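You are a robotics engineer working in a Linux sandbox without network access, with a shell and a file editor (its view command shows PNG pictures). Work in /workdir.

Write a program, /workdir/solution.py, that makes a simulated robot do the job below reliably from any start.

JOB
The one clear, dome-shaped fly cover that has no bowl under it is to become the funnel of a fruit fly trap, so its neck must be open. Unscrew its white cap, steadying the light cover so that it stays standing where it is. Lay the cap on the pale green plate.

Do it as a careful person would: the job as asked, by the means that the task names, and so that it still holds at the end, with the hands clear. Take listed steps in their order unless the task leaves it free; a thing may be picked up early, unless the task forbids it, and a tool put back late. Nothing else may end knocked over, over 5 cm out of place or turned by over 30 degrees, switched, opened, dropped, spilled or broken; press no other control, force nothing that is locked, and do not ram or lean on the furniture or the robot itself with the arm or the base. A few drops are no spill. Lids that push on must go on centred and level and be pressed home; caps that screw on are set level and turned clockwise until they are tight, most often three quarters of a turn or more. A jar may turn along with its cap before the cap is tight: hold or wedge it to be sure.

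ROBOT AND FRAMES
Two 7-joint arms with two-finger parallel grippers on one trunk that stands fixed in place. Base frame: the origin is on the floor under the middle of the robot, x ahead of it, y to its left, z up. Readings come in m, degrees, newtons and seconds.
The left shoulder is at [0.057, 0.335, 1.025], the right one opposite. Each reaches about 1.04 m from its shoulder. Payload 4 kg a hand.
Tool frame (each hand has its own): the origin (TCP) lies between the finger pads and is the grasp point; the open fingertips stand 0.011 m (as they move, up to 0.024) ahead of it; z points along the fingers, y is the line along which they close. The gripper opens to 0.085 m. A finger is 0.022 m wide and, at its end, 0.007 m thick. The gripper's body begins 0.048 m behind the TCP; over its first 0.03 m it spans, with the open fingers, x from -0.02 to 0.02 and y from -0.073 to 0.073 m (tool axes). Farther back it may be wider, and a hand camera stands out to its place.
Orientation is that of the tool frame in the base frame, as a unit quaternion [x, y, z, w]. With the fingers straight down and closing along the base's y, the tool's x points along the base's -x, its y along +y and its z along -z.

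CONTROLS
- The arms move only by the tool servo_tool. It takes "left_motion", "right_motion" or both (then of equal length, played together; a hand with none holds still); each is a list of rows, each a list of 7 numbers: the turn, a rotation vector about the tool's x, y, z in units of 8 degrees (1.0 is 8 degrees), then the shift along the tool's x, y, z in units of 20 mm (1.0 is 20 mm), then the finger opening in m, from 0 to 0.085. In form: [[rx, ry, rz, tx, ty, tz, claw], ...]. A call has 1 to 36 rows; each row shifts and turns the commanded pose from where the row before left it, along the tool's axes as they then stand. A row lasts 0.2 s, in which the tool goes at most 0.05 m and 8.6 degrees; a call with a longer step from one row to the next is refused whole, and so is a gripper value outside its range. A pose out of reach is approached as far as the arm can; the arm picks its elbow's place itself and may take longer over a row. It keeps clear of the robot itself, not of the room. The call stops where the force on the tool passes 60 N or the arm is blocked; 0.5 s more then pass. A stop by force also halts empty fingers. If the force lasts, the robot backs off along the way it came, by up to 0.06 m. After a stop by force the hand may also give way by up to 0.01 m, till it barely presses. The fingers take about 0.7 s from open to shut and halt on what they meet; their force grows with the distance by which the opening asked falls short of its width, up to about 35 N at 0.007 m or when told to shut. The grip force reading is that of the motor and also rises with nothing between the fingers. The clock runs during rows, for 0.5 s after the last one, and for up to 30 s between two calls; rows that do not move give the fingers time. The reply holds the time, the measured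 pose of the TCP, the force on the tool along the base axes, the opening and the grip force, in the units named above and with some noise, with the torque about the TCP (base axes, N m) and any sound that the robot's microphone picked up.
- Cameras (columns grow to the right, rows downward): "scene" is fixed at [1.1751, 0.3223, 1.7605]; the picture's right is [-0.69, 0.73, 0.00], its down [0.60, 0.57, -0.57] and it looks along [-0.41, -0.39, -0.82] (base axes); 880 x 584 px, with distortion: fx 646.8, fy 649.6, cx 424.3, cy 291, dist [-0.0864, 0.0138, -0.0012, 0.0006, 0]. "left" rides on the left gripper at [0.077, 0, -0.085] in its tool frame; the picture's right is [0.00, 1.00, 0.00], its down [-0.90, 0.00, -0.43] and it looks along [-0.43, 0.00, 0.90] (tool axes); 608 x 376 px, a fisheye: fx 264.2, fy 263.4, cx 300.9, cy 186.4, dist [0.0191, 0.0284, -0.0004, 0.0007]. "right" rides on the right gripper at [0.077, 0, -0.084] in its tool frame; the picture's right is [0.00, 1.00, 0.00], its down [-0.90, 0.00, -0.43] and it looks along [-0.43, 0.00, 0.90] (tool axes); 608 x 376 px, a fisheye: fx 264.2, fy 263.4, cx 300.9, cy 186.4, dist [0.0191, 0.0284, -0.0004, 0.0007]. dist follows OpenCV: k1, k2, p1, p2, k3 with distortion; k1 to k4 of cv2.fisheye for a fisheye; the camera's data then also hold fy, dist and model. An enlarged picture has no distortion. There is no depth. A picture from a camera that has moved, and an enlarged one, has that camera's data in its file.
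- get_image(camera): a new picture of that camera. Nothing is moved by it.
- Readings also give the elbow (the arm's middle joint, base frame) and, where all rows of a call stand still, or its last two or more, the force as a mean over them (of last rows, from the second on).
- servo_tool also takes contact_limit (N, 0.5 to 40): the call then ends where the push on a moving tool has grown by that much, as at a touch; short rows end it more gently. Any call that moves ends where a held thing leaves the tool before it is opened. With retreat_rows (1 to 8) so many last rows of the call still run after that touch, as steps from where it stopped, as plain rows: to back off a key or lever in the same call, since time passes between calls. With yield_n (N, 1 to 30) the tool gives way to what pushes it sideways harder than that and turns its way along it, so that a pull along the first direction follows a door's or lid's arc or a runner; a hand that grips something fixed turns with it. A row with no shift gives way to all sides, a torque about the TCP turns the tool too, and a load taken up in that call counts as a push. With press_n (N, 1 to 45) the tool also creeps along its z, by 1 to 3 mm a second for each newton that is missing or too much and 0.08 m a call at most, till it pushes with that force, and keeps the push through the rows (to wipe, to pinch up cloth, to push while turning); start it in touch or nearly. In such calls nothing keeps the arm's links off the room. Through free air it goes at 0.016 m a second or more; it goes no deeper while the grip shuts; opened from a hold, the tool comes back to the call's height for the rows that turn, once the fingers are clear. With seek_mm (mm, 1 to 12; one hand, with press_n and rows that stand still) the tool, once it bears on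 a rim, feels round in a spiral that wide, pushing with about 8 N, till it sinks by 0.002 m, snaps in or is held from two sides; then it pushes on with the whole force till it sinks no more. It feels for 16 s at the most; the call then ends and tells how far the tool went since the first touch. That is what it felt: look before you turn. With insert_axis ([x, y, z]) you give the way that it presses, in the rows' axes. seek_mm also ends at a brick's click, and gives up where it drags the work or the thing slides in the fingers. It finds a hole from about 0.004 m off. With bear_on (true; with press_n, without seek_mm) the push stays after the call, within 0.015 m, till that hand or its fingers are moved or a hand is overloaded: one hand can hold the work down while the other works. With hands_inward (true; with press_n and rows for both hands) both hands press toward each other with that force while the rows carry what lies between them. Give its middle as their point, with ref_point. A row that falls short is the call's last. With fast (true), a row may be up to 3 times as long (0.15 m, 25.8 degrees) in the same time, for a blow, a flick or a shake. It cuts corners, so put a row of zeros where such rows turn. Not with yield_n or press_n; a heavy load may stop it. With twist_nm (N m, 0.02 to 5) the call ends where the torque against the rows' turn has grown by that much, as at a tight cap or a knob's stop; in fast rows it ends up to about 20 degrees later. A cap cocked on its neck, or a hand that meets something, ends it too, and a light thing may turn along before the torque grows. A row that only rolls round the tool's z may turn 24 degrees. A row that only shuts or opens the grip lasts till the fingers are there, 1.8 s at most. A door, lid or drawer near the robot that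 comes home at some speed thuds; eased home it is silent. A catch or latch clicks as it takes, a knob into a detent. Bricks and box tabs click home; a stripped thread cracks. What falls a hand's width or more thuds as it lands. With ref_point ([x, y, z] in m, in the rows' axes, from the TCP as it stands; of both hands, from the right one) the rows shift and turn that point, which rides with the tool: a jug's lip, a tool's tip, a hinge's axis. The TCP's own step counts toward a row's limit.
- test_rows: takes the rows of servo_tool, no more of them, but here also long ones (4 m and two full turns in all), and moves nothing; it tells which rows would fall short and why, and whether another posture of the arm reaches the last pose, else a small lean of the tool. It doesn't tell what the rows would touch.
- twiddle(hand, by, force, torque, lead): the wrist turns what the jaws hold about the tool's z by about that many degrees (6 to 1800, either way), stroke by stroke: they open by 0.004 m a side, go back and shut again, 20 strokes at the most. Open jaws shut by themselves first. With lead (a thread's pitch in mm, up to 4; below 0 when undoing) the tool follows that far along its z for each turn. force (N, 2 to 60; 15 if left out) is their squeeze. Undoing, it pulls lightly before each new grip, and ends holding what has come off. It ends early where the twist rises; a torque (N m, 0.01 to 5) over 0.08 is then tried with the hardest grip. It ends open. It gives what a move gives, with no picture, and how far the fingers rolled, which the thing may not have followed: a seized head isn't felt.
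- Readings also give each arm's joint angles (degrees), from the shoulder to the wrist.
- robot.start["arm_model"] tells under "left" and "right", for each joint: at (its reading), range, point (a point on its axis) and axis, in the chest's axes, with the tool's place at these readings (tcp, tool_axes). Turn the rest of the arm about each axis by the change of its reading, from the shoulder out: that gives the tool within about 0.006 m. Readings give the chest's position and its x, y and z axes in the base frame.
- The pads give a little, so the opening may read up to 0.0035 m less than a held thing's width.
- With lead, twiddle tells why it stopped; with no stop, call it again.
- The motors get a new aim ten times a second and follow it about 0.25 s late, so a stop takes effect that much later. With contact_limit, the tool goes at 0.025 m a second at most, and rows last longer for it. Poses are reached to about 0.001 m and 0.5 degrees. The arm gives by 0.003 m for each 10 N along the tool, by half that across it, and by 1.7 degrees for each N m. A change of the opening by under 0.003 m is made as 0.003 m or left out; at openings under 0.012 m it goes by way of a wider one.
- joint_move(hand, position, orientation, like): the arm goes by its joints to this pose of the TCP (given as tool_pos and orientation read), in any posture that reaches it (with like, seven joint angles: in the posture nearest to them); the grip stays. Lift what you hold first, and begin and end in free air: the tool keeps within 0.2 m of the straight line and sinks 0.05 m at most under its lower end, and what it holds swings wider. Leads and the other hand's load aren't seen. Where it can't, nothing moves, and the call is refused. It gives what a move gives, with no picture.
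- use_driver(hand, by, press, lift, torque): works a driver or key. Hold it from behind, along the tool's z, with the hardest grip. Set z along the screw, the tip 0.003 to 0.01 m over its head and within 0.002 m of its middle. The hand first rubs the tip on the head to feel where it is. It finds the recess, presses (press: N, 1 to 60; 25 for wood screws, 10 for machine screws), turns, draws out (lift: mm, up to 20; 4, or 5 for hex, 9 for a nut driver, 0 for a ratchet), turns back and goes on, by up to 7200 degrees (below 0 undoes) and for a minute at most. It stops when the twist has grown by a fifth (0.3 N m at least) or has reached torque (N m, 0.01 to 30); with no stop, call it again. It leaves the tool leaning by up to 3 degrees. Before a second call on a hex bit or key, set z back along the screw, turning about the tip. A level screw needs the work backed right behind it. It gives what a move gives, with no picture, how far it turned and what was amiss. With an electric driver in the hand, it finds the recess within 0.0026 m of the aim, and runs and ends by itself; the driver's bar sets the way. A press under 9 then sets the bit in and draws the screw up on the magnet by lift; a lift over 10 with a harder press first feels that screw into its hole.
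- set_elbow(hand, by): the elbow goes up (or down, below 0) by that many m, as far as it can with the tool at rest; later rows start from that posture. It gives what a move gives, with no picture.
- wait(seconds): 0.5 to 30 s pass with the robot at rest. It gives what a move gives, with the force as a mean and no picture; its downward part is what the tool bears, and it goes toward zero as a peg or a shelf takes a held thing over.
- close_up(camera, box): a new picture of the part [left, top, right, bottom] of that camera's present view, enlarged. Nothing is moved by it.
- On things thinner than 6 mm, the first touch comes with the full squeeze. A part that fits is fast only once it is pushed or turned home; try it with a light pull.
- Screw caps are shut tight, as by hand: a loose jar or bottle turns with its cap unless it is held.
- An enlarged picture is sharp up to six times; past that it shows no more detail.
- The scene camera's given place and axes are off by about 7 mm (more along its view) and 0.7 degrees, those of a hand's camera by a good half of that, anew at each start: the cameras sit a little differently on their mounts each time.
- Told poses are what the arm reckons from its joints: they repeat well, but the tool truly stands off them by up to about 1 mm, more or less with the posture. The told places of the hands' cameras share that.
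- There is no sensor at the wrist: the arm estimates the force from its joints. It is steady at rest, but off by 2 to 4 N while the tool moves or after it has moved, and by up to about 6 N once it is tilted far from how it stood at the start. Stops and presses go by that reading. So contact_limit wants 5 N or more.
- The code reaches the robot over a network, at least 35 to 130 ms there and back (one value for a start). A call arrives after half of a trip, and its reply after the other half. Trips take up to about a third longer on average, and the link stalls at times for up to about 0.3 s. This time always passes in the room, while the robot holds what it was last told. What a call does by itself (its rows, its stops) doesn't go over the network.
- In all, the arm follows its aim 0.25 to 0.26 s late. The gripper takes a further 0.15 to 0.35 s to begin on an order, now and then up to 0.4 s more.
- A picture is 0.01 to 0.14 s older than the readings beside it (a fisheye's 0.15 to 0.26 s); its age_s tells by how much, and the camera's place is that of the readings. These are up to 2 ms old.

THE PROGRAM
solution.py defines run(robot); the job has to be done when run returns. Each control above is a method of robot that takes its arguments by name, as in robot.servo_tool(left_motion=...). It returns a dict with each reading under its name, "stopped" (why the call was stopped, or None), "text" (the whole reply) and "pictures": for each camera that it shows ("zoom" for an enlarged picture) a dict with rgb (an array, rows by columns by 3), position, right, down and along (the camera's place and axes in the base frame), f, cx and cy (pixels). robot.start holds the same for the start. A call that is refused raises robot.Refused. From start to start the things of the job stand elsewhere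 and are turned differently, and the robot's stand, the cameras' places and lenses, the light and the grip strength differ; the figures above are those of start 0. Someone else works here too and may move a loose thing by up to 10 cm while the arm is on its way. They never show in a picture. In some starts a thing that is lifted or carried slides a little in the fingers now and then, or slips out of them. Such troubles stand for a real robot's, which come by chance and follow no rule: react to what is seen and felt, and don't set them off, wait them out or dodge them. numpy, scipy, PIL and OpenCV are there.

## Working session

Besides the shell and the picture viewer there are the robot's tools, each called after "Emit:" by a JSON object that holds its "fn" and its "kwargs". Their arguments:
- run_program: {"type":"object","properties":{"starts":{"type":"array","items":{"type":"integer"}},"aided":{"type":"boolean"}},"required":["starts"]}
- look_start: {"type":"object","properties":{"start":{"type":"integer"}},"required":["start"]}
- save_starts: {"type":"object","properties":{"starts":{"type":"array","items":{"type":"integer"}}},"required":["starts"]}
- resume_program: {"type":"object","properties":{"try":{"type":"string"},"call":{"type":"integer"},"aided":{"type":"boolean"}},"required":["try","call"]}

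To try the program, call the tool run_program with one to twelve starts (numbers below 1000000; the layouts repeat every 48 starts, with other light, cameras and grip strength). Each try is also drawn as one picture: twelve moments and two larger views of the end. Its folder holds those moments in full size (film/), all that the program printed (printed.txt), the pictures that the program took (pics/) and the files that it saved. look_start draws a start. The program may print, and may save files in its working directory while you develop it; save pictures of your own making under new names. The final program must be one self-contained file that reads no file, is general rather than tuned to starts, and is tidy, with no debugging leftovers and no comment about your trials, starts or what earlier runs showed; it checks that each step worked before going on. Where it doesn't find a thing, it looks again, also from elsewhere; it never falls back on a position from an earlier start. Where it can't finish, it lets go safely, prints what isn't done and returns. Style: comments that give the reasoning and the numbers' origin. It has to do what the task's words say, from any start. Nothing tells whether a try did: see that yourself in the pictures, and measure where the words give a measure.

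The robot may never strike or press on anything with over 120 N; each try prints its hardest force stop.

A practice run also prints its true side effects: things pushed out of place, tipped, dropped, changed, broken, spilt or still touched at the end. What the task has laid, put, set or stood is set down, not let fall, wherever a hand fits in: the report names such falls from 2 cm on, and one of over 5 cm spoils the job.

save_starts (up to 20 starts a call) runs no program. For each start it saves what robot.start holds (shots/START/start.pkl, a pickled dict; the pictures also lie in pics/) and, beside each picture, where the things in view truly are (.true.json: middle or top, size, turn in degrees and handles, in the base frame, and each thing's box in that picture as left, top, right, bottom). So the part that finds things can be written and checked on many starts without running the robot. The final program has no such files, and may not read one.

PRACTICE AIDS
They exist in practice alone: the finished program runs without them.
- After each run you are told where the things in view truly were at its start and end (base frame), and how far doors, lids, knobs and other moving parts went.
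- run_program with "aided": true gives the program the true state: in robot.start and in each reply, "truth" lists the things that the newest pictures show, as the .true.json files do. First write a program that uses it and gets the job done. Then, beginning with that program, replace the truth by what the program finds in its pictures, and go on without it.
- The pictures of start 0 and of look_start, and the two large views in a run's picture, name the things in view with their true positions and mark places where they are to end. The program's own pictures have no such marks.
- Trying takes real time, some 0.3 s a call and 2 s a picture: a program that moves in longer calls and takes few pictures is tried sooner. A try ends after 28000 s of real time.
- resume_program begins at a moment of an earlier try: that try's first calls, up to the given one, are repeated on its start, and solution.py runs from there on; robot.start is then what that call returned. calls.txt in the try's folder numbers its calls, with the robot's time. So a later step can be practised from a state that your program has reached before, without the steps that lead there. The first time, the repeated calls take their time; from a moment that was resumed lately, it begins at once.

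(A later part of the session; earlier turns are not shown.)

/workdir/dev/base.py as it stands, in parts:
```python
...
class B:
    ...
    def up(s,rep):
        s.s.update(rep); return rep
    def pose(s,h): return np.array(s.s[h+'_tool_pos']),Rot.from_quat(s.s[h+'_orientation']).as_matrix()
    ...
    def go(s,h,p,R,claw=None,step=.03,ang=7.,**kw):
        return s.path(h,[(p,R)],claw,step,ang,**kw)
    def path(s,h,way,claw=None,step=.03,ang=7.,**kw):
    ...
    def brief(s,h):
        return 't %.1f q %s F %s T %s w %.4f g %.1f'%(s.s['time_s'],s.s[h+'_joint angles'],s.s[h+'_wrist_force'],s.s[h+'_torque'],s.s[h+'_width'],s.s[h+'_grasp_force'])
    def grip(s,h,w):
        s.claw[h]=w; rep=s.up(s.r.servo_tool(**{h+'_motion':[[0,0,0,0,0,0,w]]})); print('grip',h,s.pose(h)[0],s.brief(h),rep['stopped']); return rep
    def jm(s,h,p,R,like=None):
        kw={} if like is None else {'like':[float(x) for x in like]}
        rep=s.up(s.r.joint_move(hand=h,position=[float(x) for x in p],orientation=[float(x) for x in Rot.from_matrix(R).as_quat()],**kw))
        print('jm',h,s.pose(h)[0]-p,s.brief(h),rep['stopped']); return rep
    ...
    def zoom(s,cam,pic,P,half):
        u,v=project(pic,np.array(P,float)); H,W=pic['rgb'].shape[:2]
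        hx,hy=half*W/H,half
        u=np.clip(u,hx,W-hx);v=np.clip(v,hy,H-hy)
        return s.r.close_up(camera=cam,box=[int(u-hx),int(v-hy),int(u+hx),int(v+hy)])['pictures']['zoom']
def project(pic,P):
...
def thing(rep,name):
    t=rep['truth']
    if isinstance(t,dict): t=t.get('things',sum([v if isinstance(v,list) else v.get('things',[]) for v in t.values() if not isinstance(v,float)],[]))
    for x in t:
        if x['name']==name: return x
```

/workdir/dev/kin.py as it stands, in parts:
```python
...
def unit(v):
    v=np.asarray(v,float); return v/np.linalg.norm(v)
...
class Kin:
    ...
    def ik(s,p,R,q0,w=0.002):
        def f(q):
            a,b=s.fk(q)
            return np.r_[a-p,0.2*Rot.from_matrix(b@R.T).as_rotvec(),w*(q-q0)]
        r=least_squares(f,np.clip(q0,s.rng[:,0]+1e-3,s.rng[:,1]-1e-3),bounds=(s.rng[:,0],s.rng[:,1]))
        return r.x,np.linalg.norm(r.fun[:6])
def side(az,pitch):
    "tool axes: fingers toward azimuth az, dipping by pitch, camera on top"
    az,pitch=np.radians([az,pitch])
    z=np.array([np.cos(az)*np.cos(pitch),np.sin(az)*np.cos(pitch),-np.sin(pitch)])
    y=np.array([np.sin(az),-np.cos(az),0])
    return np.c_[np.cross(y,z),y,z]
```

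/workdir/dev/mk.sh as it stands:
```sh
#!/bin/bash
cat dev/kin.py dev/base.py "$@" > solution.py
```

View /workdir/runs/004_start0/film.png

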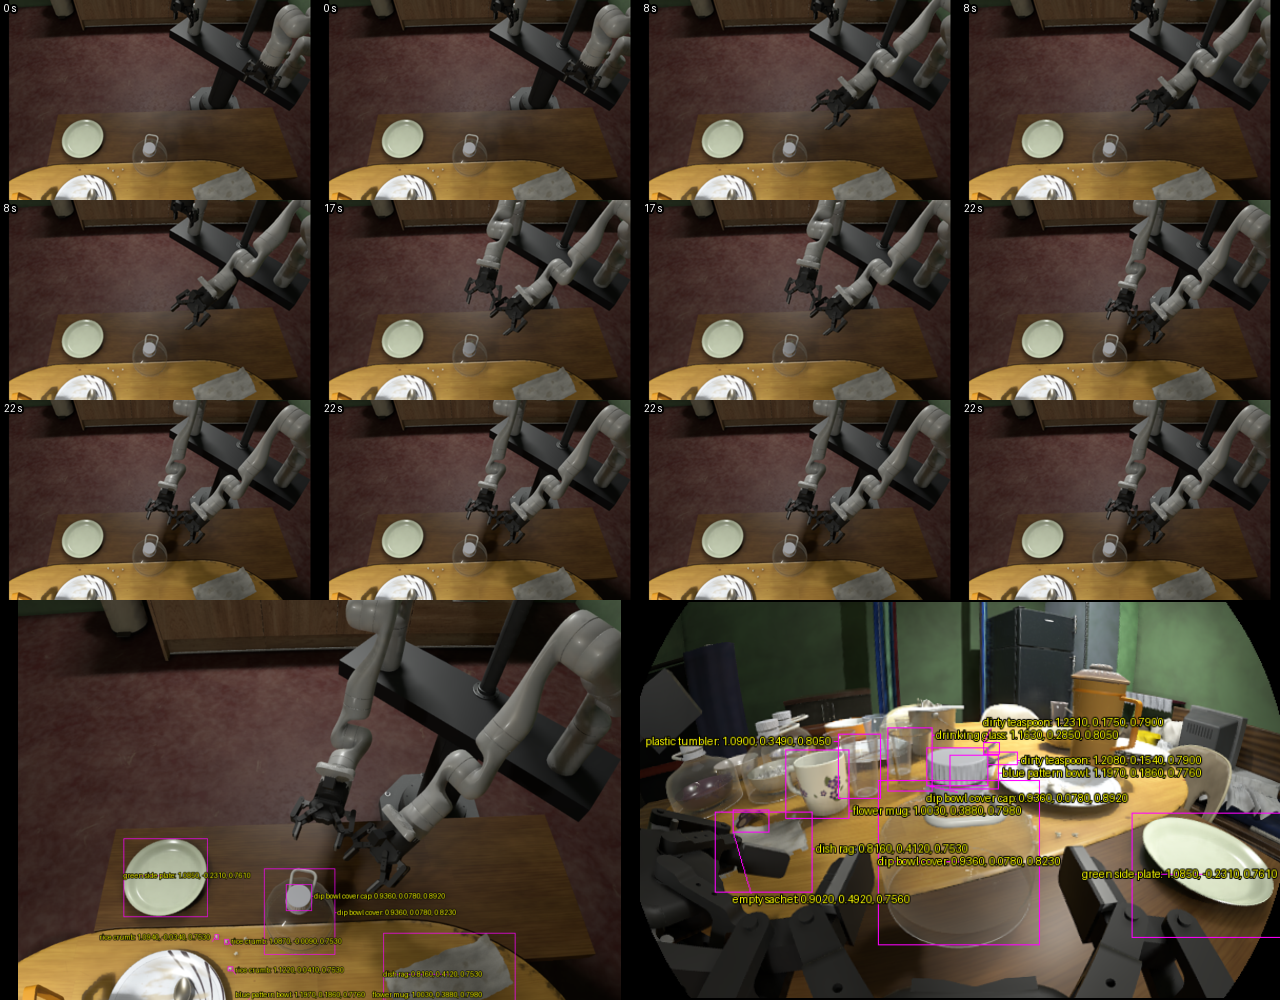

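```bash
cd /workdir; cat > dev/mont.py <<'E'
import sys,cv2,numpy as np
out,cols,w=sys.argv[1],int(sys.argv[2]),int(sys.argv[3])
ims=[]
for f in sys.argv[4:]:
    im=cv2.imread(f); h=int(w*.64); s=min(w/im.shape[1],h/im.shape[0]); im=cv2.resize(im,None,fx=s,fy=s,interpolation=cv2.INTER_AREA if s<1 else cv2.INTER_CUBIC)
    im=(255*(im/255.)**.8).astype(np.uint8)
    c=np.zeros((h,w,3),np.uint8); c[:im.shape[0],:im.shape[1]]=im[:h,:w]
    cv2.putText(c,'/'.join([f.split('/')[1][-12:],f.split('/')[-1][:-4]]),(4,14),0,.45,(0,255,255),1); ims.append(c)
while len(ims)%cols: ims.append(ims[0]*0)
cv2.imwrite(out,np.vstack([np.hstack(ims[i:i+cols]) for i in range(0,len(ims),cols)]))
E
cd /workdir; P=runs/004_start0/pics; python3 dev/mont.py dev/v.jpg 2 700 $P/001_zoom.png $P/005_left.png $P/006_zoom.png $P/011_zoom.png $P/016_zoom.png $P/018_zoom.png
```

```text
(no output)
```

View /workdir/dev/v.jpg

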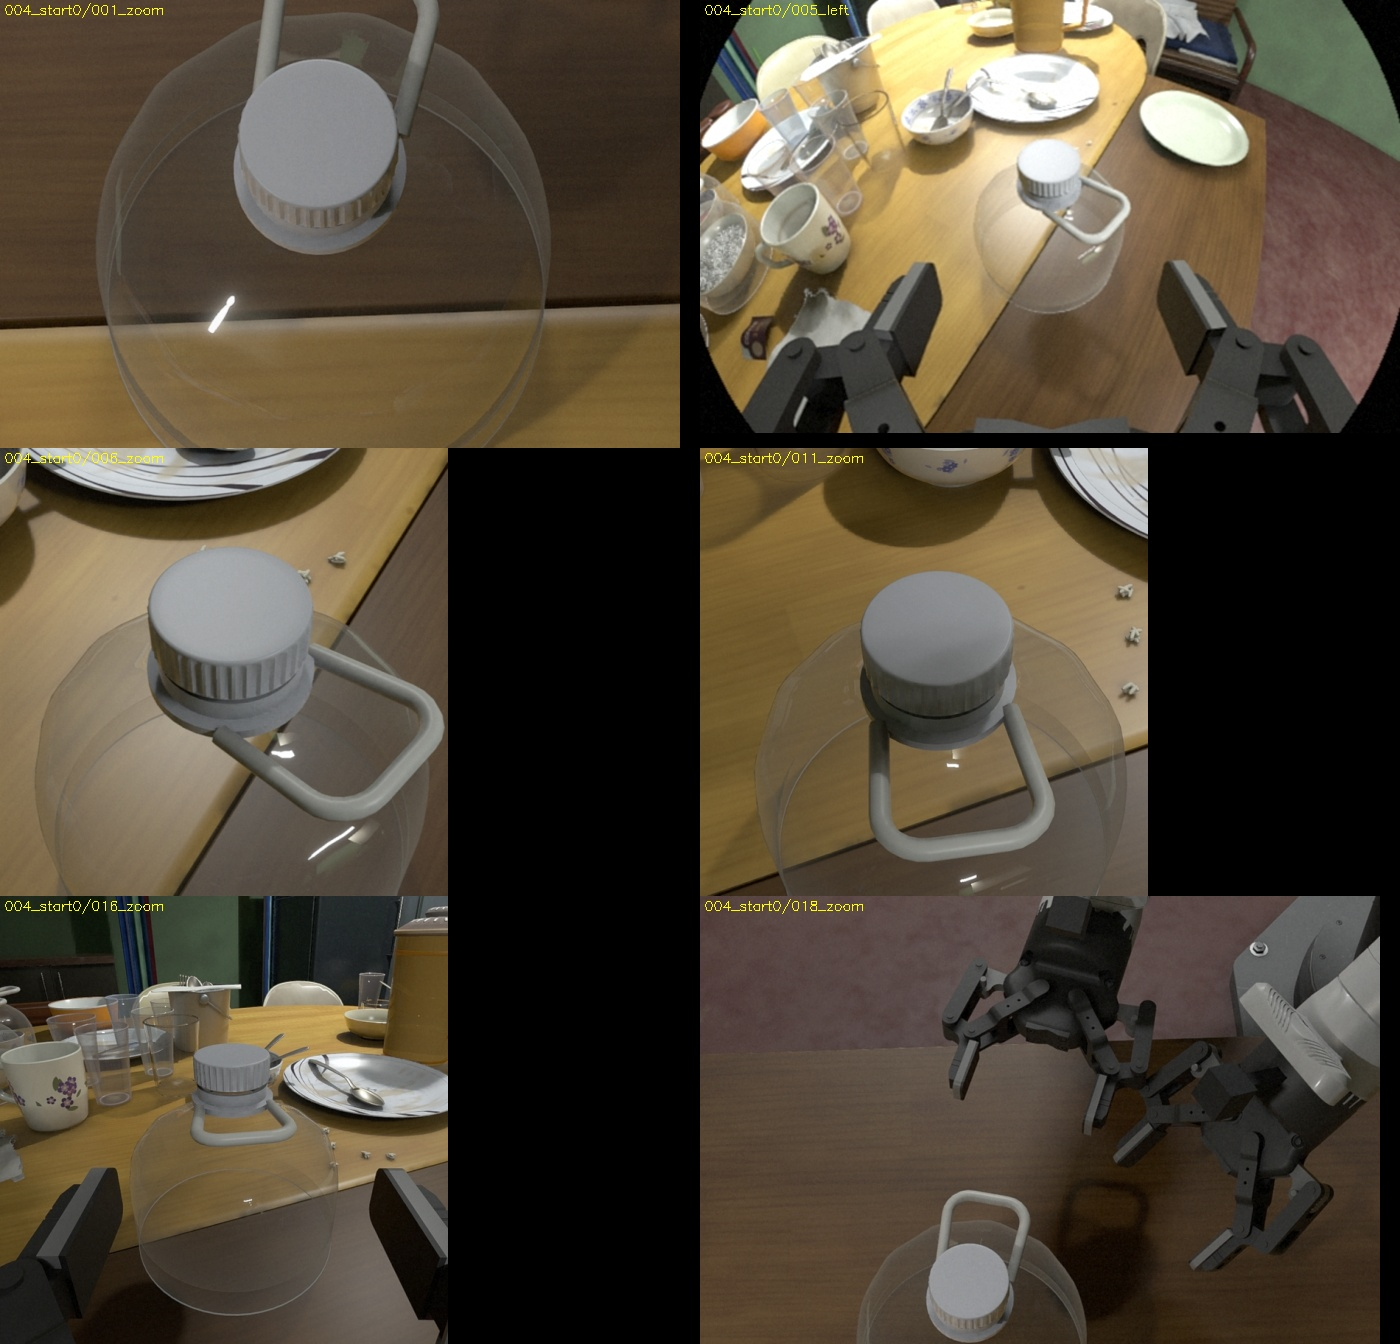

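```bash
cd /workdir; cat > dev/e2.py <<'E'
def run(robot):
    b=B(robot)
    c=np.array(thing(robot.start,'dip bowl cover')['centre']); c[2]=.89
    h='right'; sg=-1
    az=np.degrees(np.arctan2(c[1]-sg*.33,c[0]-.06))+20
    R=side(az,0); p=c-R[:,2]*.16
    q,e=b.kin[h].ik(p,R,np.radians([20,50,0,90,0,-50,0])); print(np.degrees(q),e)
    b.jm(h,p+[0,0,.08],R,np.degrees(q))
    b.go(h,c-R[:,2]*.125+[0,0,-.08],R)
    pic=b.pic(h); z=b.zoom(h,pic,c-[0,0,.015],32); z=b.zoom(h,pic,c-[0,0,.06],110)
    sc=b.pic('scene')
    b.zoom('scene',sc,b.pose('right')[0]-R[:,2]*.1,100)
    b.go(h,c-R[:,2]*.125+[0,0,.1],R)
    R=side(az,45)
    b.go(h,c-R[:,2]*.06+[0,0,.0],R)
    pic=b.pic(h); z=b.zoom(h,pic,c-[0,0,.015],120)
    pl=np.array(thing(robot.start,'green side plate')['centre'])
    b.go(h,c-R[:,2]*.12+[0,0,.05],R)
    az=np.degrees(np.arctan2(pl[1]-sg*.33,pl[0]-.06)); R=side(az,5)
    b.go(h,pl-R[:,2]*.2+[0,0,.2],R)
    b.go(h,pl-R[:,2]*.2+[0,0,.04],R)
    pic=b.pic(h); z=b.zoom(h,pic,pl,110)
    sc=b.pic('scene'); b.zoom('scene',sc,pl,80)
E
dev/mk.sh dev/e2.py
```

```text
(no output)
```

Emit:
{"fn": "run_program", "kwargs": {"starts": [34], "aided": true}}

```text
start 34: the program ran to its end; ended at 22 s after 18 calls; force stops 0; side effects: none; picture: runs/005_start34/film.png
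truly, at the start (base frame, m): dip bowl cover middle [0.788, 0.071, 0.823], turned -74.0 degrees; green side plate middle [0.962, -0.23, 0.761], turned 155.0 degrees; dip bowl cover cap middle [0.788, 0.071, 0.892], turned -74.0 degrees
truly, at the end (base frame, m): dip bowl cover middle [0.788, 0.071, 0.823], turned -74.0 degrees; green side plate middle [0.962, -0.23, 0.761], turned 155.0 degrees; dip bowl cover cap middle [0.788, 0.071, 0.892], turned -74.0 degrees; rice crumb middle [1.053, -0.053, 0.753], turned 165.0 degrees; rice crumb middle [1.094, -0.105, 0.753], turned 95.0 degrees; rice crumb middle [1.087, -0.081, 0.753], turned -45.0 degrees; rice crumb middle [1.09, -0.043, 0.753], turned 25.0 degrees; rice crumb middle [1.122, -0.03, 0.753], turned -125.0 degrees
[  6.6057  65.0937   0.4699 107.5293  42.6534 -84.8452  -5.3081] 2.8027278438112842e-05
jm right [ 0.0006 -0.     -0.0002] t 8.6 q [0.1, 54.5, -9.0, 110.7, 45.1, -74.1, -5.3] F [-4.0, -0.2, 0.0] T [0.22, 0.19, -0.37] w 0.0853 g 0.1 None
path right err mm [-0.2411  0.7194  0.1   ] deg 0.18 t 10.4 q [3.8, 77.4, -8.1, 96.0, 43.6, -79.9, 1.2] F [-3.7, 0.1, -0.1] T [0.21, 0.06, -0.1] w 0.0853 g 0.1 None []
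path right err mm [-0.2411 -0.4806  0.4   ] deg 0.16 t 12.4 q [2.3, 52.9, -10.5, 106.0, 43.2, -68.3, -8.1] F [-3.9, 0.2, -0.8] T [0.26, -0.02, -0.3] w 0.0853 g 0.1 None []
path right err mm [ 0.4196 -0.1548 -0.2264] deg 0.27 t 15.3 q [26.5, 49.1, 13.2, 69.8, 119.6, -33.8, -108.7] F [-2.5, 1.9, 0.1] T [-0.08, -0.12, -0.14] w 0.0853 g 0.0 None []
path right err mm [-0.6608  0.4904 -0.8528] deg 0.24 t 16.8 q [28.1, 39.0, 18.8, 72.7, 124.5, -41.7, -114.6] F [-2.0, 1.2, -0.8] T [0.14, 0.01, -0.16] w 0.0853 g 0.0 None []
path right err mm [ 1.2257 -0.5459  2.1689] deg 0.34 t 20.3 q [27.1, 51.2, 30.6, 116.5, 1.8, -68.9, -23.7] F [-1.7, 0.4, -2.6] T [0.27, -0.42, -0.17] w 0.0853 g 0.1 None []
path right err mm [ 0.0257  1.0541 -1.2311] deg 0.40 t 22.1 q [24.7, 74.8, 25.2, 108.9, -8.2, -83.3, -24.5] F [-2.0, 2.1, 0.9] T [0.16, 0.14, -0.37] w 0.0853 g 0.1 None []
```

```bash
cd /workdir; ls runs/005_start34/pics | grep png; cat > dev/io_.py <<'E'
import json,cv2,numpy as np,sys
sys.path.insert(0,'/workdir/dev')
exec(open('/workdir/dev/kin.py').read()); exec(open('/workdir/dev/base.py').read())
def load(f):
    p=json.load(open(f[:-4]+'.json')); p={k:(np.array(v,float) if isinstance(v,list) else v) for k,v in p.items()}
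    p['rgb']=cv2.imread(f)[:,:,::-1].copy(); return p
def rect(p,c,u,v,ur,vr,res):
    U,V=np.meshgrid(np.arange(ur[0],ur[1],res),np.arange(vr[1],vr[0],-res))
    P=np.array(c)+U[...,None]*u+V[...,None]*v
    m=project(p,P).astype(np.float32)
    return cv2.remap(p['rgb'],m[...,0],m[...,1],cv2.INTER_CUBIC)
E
cat > dev/prof.py <<'E'
from io_ import *
import glob
fs=sorted(glob.glob('runs/005_start34/pics/*zoom.png'))
outs=[]
for f in fs[:2]:
    p=load(f); print(f,p['position'],p['rgb'].shape)
    c=np.array([.788,.071,0]); d=c-p['position']; d[2]=0; d=unit(d); u=np.array([d[1],-d[0],0])
    ur,vr,res=((-.045,.045),(.84,.92),1e-4) if f==fs[0] else ((-.1,.1),(.74,.9178),2.2222e-4)
    im=rect(p,c,u,np.array([0,0,1.]),ur,vr,res)[:800,:900]; im=(255*(im/255)**.7).astype(np.uint8).copy()
    for z in np.arange(vr[0],vr[1],.01):
        y=int((vr[1]-z)/res); cv2.line(im,(0,y),(60,y),(255,0,0)); cv2.putText(im,'%.3f'%z,(0,y),0,.4,(255,255,0))
        for x in np.arange(-.1,.1,.01): cv2.circle(im,(int((x-ur[0])/res),y),1,(255,0,0),-1)
    outs.append(im)
cv2.imwrite('dev/v.jpg',np.hstack(outs)[:,:,::-1])
E
PYTHONPATH=dev python3 dev/prof.py
```

```text
000_left.png
000_right.png
000_scene.png
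004_right.png
005_zoom.png
006_zoom.png
007_scene.png
008_zoom.png
011_right.png
012_zoom.png
018_right.png
019_zoom.png
020_scene.png
021_zoom.pngTraceback (most recent call last):
  File "/workdir/dev/prof.py", line 1, in <module>
    from io_ import *
  File "/workdir/dev/io_.py", line 1, in <module>
    import json,cv2,numpy as np,sys
ModuleNotFoundError: No module named 'cv2'
```

View /workdir/dev/v.jpg

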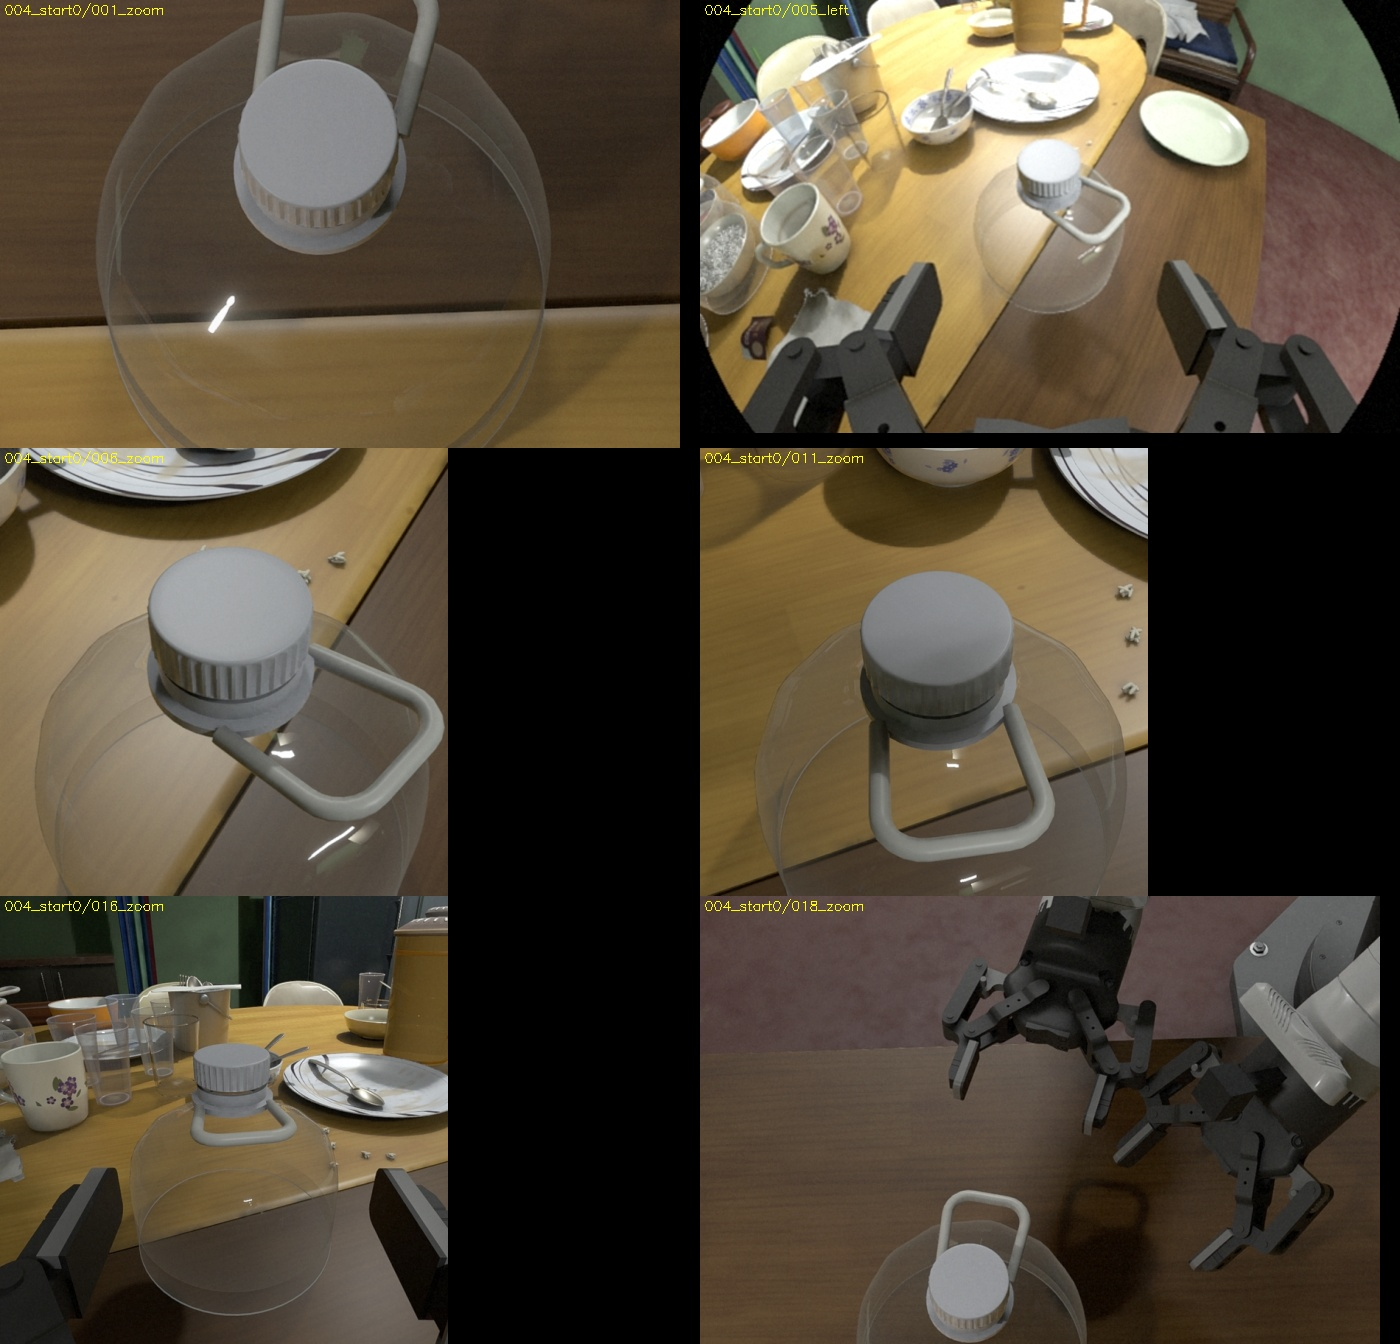

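```bash
cd /workdir; python3 dev/prof.py
```

```text
runs/005_start34/pics/005_zoom.png [ 0.6496 -0.0867  0.8857] (608, 608, 3)
runs/005_start34/pics/006_zoom.png [ 0.6496 -0.0868  0.8858] (608, 608, 3)
```

View /workdir/dev/v.jpg

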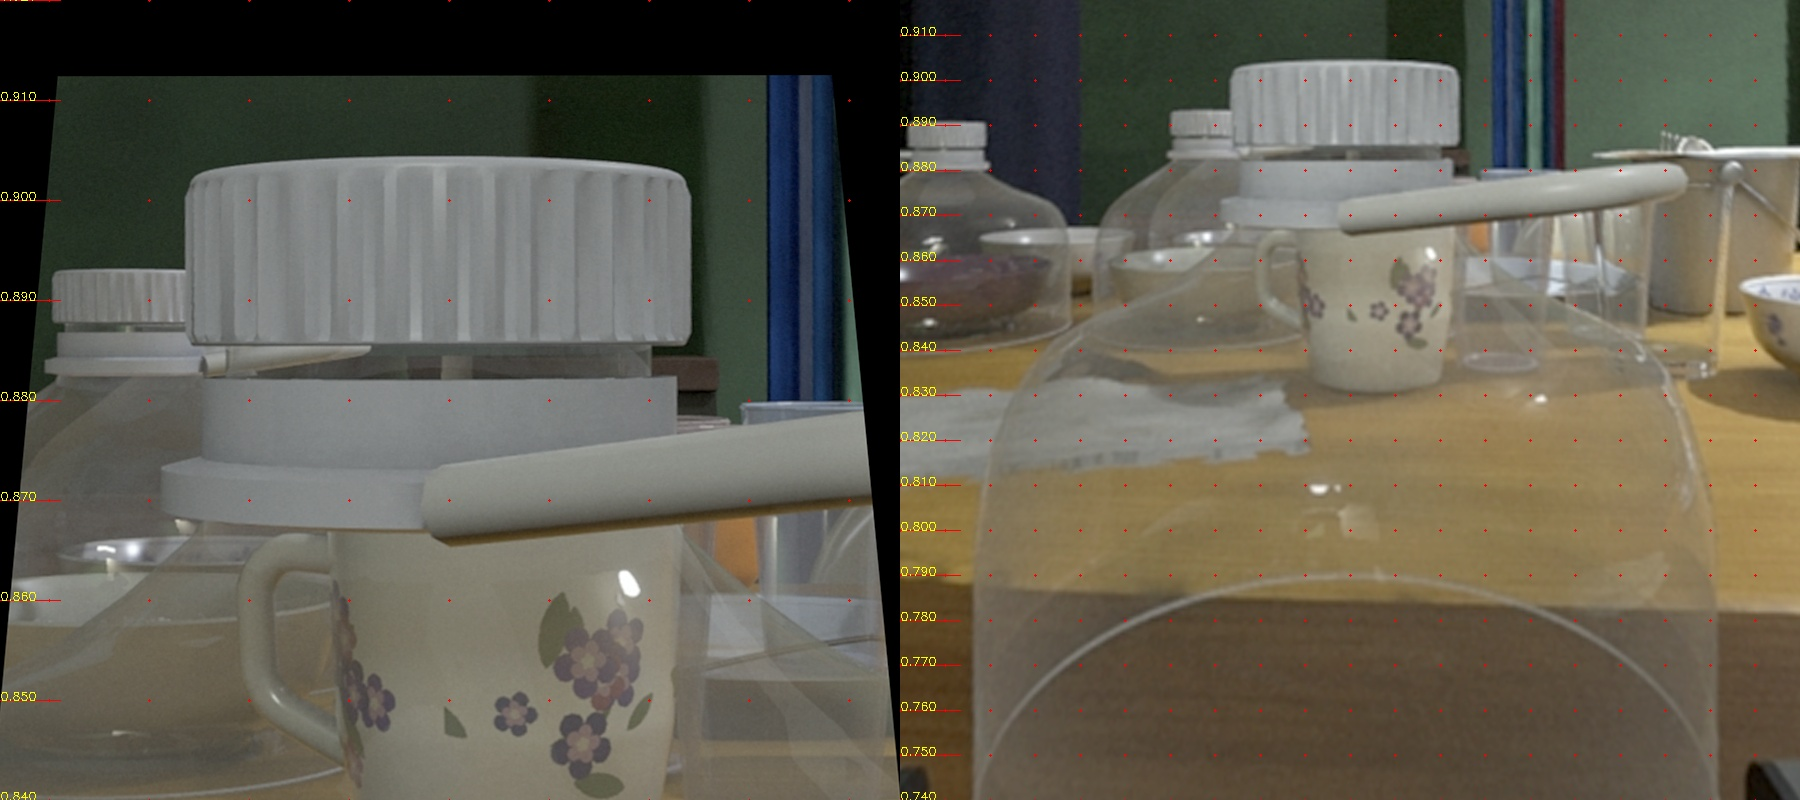

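```bash
cd /workdir; cat > dev/e3.py <<'E'
def tr(b,cam='scene'):
    rep=b.r.get_image(camera=cam)
    for n in ('dip bowl cover','dip bowl cover cap'):
        t=thing(rep,n)
        if t: print('   TRUE',n,t['centre'],t['yaw'],t['tilt'],t['foot_top_z'])
    return rep['pictures'][cam]
def run(robot):
    b=B(robot)
    c=np.array(thing(robot.start,'dip bowl cover')['centre']); c[2]=.897
    azl=np.degrees(np.arctan2(c[1]-.33,c[0]-.06))-25
    R=side(azl,20); d=side(azl,0)[:,2]
    p=c-d*.052; p[2]=.848; p=p-R[:,2]*.024+R[:,0]*.011
    q,e=b.kin['left'].ik(p,R,np.radians([20,50,0,90,0,-50,0])); print(np.degrees(q),e)
    b.grip('left',0)
    b.jm('left',p-d*.05+[0,0,.1],R,np.degrees(q))
    b.go('left',p+[0,0,.008],R)
    print(b.up(robot.wait(seconds=.5))['left_wrist_force'])
    rep=b.up(robot.servo_tool(left_motion=[[0]*7]*10,press_n=15,insert_axis=list(map(float,R.T@[0,0,-1.])),bear_on=True))
    print(rep['text'],p)
    tr(b)
    az=np.degrees(np.arctan2(c[1]+.33,c[0]-.06)); PH=35
    R=side(az-10,PH)
    q,e=b.kin['right'].ik(c,side(az+20,PH),np.radians([20,50,0,90,40,-30,0])); print(np.degrees(q),e)
    b.jm('right',c-R[:,2]*.1+[0,0,.03],R,np.degrees(q))
    b.go('right',c,R,.065,step=.02)
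    tr(b,'right')
    for k in range(14):
        b.grip('right',.035)
        if k==0:
            for a in range(-8,12,2):
                b.go('right',c,side(az+a,PH)); print('     L',b.pose('left')[0],b.brief('left'))
        b.path('right',[(c,side(az+a,PH)) for a in range(20 if k==0 else 0,51,10)],ang=5.1); print('     L',b.pose('left')[0],b.brief('left'))
        b.grip('right',.062)
        pic=tr(b,'right')
        b.path('right',[(c,side(az+a,PH)) for a in range(40,-11,-10)],ang=5.1)
    tr(b)
E
dev/mk.sh dev/e3.py
```

```text
(no output)
```

Emit:
{"fn": "run_program", "kwargs": {"starts": [34], "aided": true}}

```text
start 34: the program ran to its end; ended at 167 s after 90 calls; force stops 0; side effects: cover dip was pushed out of place; picture: runs/006_start34/film.png
truly, at the start (base frame, m): dip bowl cover middle [0.788, 0.071, 0.823], turned -74.0 degrees; green side plate middle [0.962, -0.23, 0.761], turned 155.0 degrees; dip bowl cover cap middle [0.788, 0.071, 0.892], turned -74.0 degrees
truly, at the end (base frame, m): dip bowl cover middle [0.828, 0.114, 0.823], turned -45.0 degrees; green side plate middle [0.962, -0.23, 0.761], turned 155.0 degrees; dip bowl cover cap middle [0.828, 0.114, 0.892], turned -45.0 degrees; dish rag middle [0.816, 0.341, 0.753], its own corners [[0.671, 0.346, 0.754], [0.905, 0.23, 0.754], [0.957, 0.333, 0.755], [0.728, 0.451, 0.753]], 99% lying open; rice crumb middle [1.053, -0.053, 0.753], turned 165.0 degrees; flower mug middle [1.004, 0.317, 0.798], turned 118.0 degrees; empty sachet middle [0.902, 0.421, 0.756], its own corners [[0.868, 0.401, 0.75], [0.93, 0.394, 0.751], [0.934, 0.442, 0.75], [0.875, 0.449, 0.75]], 100% lying open; rice crumb middle [1.09, -0.043, 0.753], turned 25.0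 degrees; rice crumb middle [1.087, -0.081, 0.753], turned -45.0 degrees; rice crumb middle [1.122, -0.03, 0.753], turned -125.0 degrees; plastic tumbler middle [1.09, 0.278, 0.805], turned -45.0 degrees; rice crumb middle [1.094, -0.105, 0.753], turned 95.0 degrees; drinking glass middle [1.163, 0.214, 0.805], turned -45.0 degrees; dirty teaspoon middle [1.208, 0.083, 0.79], turned -59.0 degrees; blue pattern bowl middle [1.197, 0.115, 0.776], turned -45.0 degrees; dirty teaspoon middle [1.231, 0.104, 0.79], turned -19.0 degrees
143.2 q [-4.8, 60.4, -8.0, 100.1, 52.4, -52.0, -11.7] F [1.1, -2.4, 1.3] T [0.0, 0.11, 0.03] w 0.0000 g 17.5
grip right [0.788 0.071 0.897] t 144.3 q [-1.6, 85.2, -83.4, 35.4, 36.2, 55.0, 60.2] F [-3.7, 0.7, 0.4] T [-0.07, -0.23, -0.35] w 0.0625 g 0.0 None
   TRUE dip bowl cover [0.828, 0.113, 0.823] -45.0 0 [0.75, 0.897]
   TRUE dip bowl cover cap [0.828, 0.113, 0.892] -45.0 0 [0.883, 0.9]
path right err mm [-0.3  0.6  0.7] deg 0.22 t 147.5 q [44.6, 54.9, 22.1, 76.1, 4.2, -2.2, -26.0] F [-0.9, 2.1, -1.1] T [0.12, -0.3, -0.28] w 0.0625 g 0.1 None []
grip right [0.7878 0.0714 0.8968] t 148.7 q [44.8, 55.1, 22.3, 76.2, 4.1, -2.3, -26.0] F [-0.7, 1.3, -0.6] T [0.13, -0.22, -0.18] w 0.0355 g 0.0 None
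path right err mm [-0.5  1.   0.1] deg 0.12 t 151.7 q [-1.5, 85.1, -83.7, 35.5, 37.1, 55.0, 59.9] F [-2.3, 0.1, 0.7] T [-0.03, -0.13, -0.01] w 0.0355 g 0.2 None []
     L [0.7374 0.1202 0.8359] t 151.7 q [-4.8, 60.4, -8.1, 100.1, 52.4, -52.0, -11.7] F [1.3, -1.8, 1.9] T [-0.03, 0.22, -0.01] w 0.0000 g 18.5
grip right [0.788  0.0716 0.8969] t 153.0 q [-1.5, 85.2, -83.8, 35.4, 37.0, 55.0, 60.0] F [-2.6, -0.3, 0.5] T [0.05, -0.14, -0.01] w 0.0625 g 0.0 None
   TRUE dip bowl cover [0.828, 0.114, 0.823] -45.0 0 [0.75, 0.897]
   TRUE dip bowl cover cap [0.828, 0.114, 0.892] -45.0 0 [0.883, 0.9]
path right err mm [ 0.2 -0.8  0.2] deg 0.34 t 156.8 q [43.8, 54.7, 21.1, 75.8, 6.0, -1.5, -27.2] F [-1.2, 0.3, 0.6] T [0.12, 0.0, -0.11] w 0.0625 g 0.1 None []
grip right [0.788  0.07   0.8963] t 158.0 q [43.8, 54.8, 21.1, 75.8, 6.0, -1.6, -27.2] F [-1.9, 0.7, 0.4] T [0.11, -0.04, -0.11] w 0.0355 g 0.1 None
path right err mm [0.1 0.5 1.2] deg 0.46 t 161.7 q [-1.9, 85.4, -85.0, 36.3, 38.7, 54.5, 59.3] F [-4.9, 0.5, -0.6] T [0.02, -0.22, -0.51] w 0.0355 g 0.0 None []
     L [0.7374 0.12   0.8357] t 161.7 q [-4.8, 60.4, -8.1, 100.1, 52.4, -52.0, -11.7] F [1.0, -2.0, 1.4] T [0.03, 0.16, 0.07] w 0.0000 g 18.0
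grip right [0.7882 0.0715 0.8982] t 163.0 q [-1.9, 85.4, -85.0, 36.3, 38.7, 54.5, 59.3] F [-4.8, 0.5, -0.5] T [0.02, -0.21, -0.49] w 0.0625 g 0.1 None
   TRUE dip bowl cover [0.828, 0.114, 0.823] -45.0 0 [0.75, 0.897]
   TRUE dip bowl cover cap [0.828, 0.114, 0.892] -45.0 0 [0.883, 0.9]
path right err mm [-0.3 -0.2 -1.1] deg 0.58 t 166.8 q [43.5, 54.8, 20.6, 76.1, 8.8, -2.2, -29.4] F [-2.7, 0.3, -0.9] T [0.21, -0.31, 0.1] w 0.0625 g 0.1 None []
   TRUE dip bowl cover [0.828, 0.114, 0.823] -45.0 0 [0.75, 0.897]
   TRUE dip bowl cover cap [0.828, 0.114, 0.892] -45.0 0 [0.883, 0.9]
```

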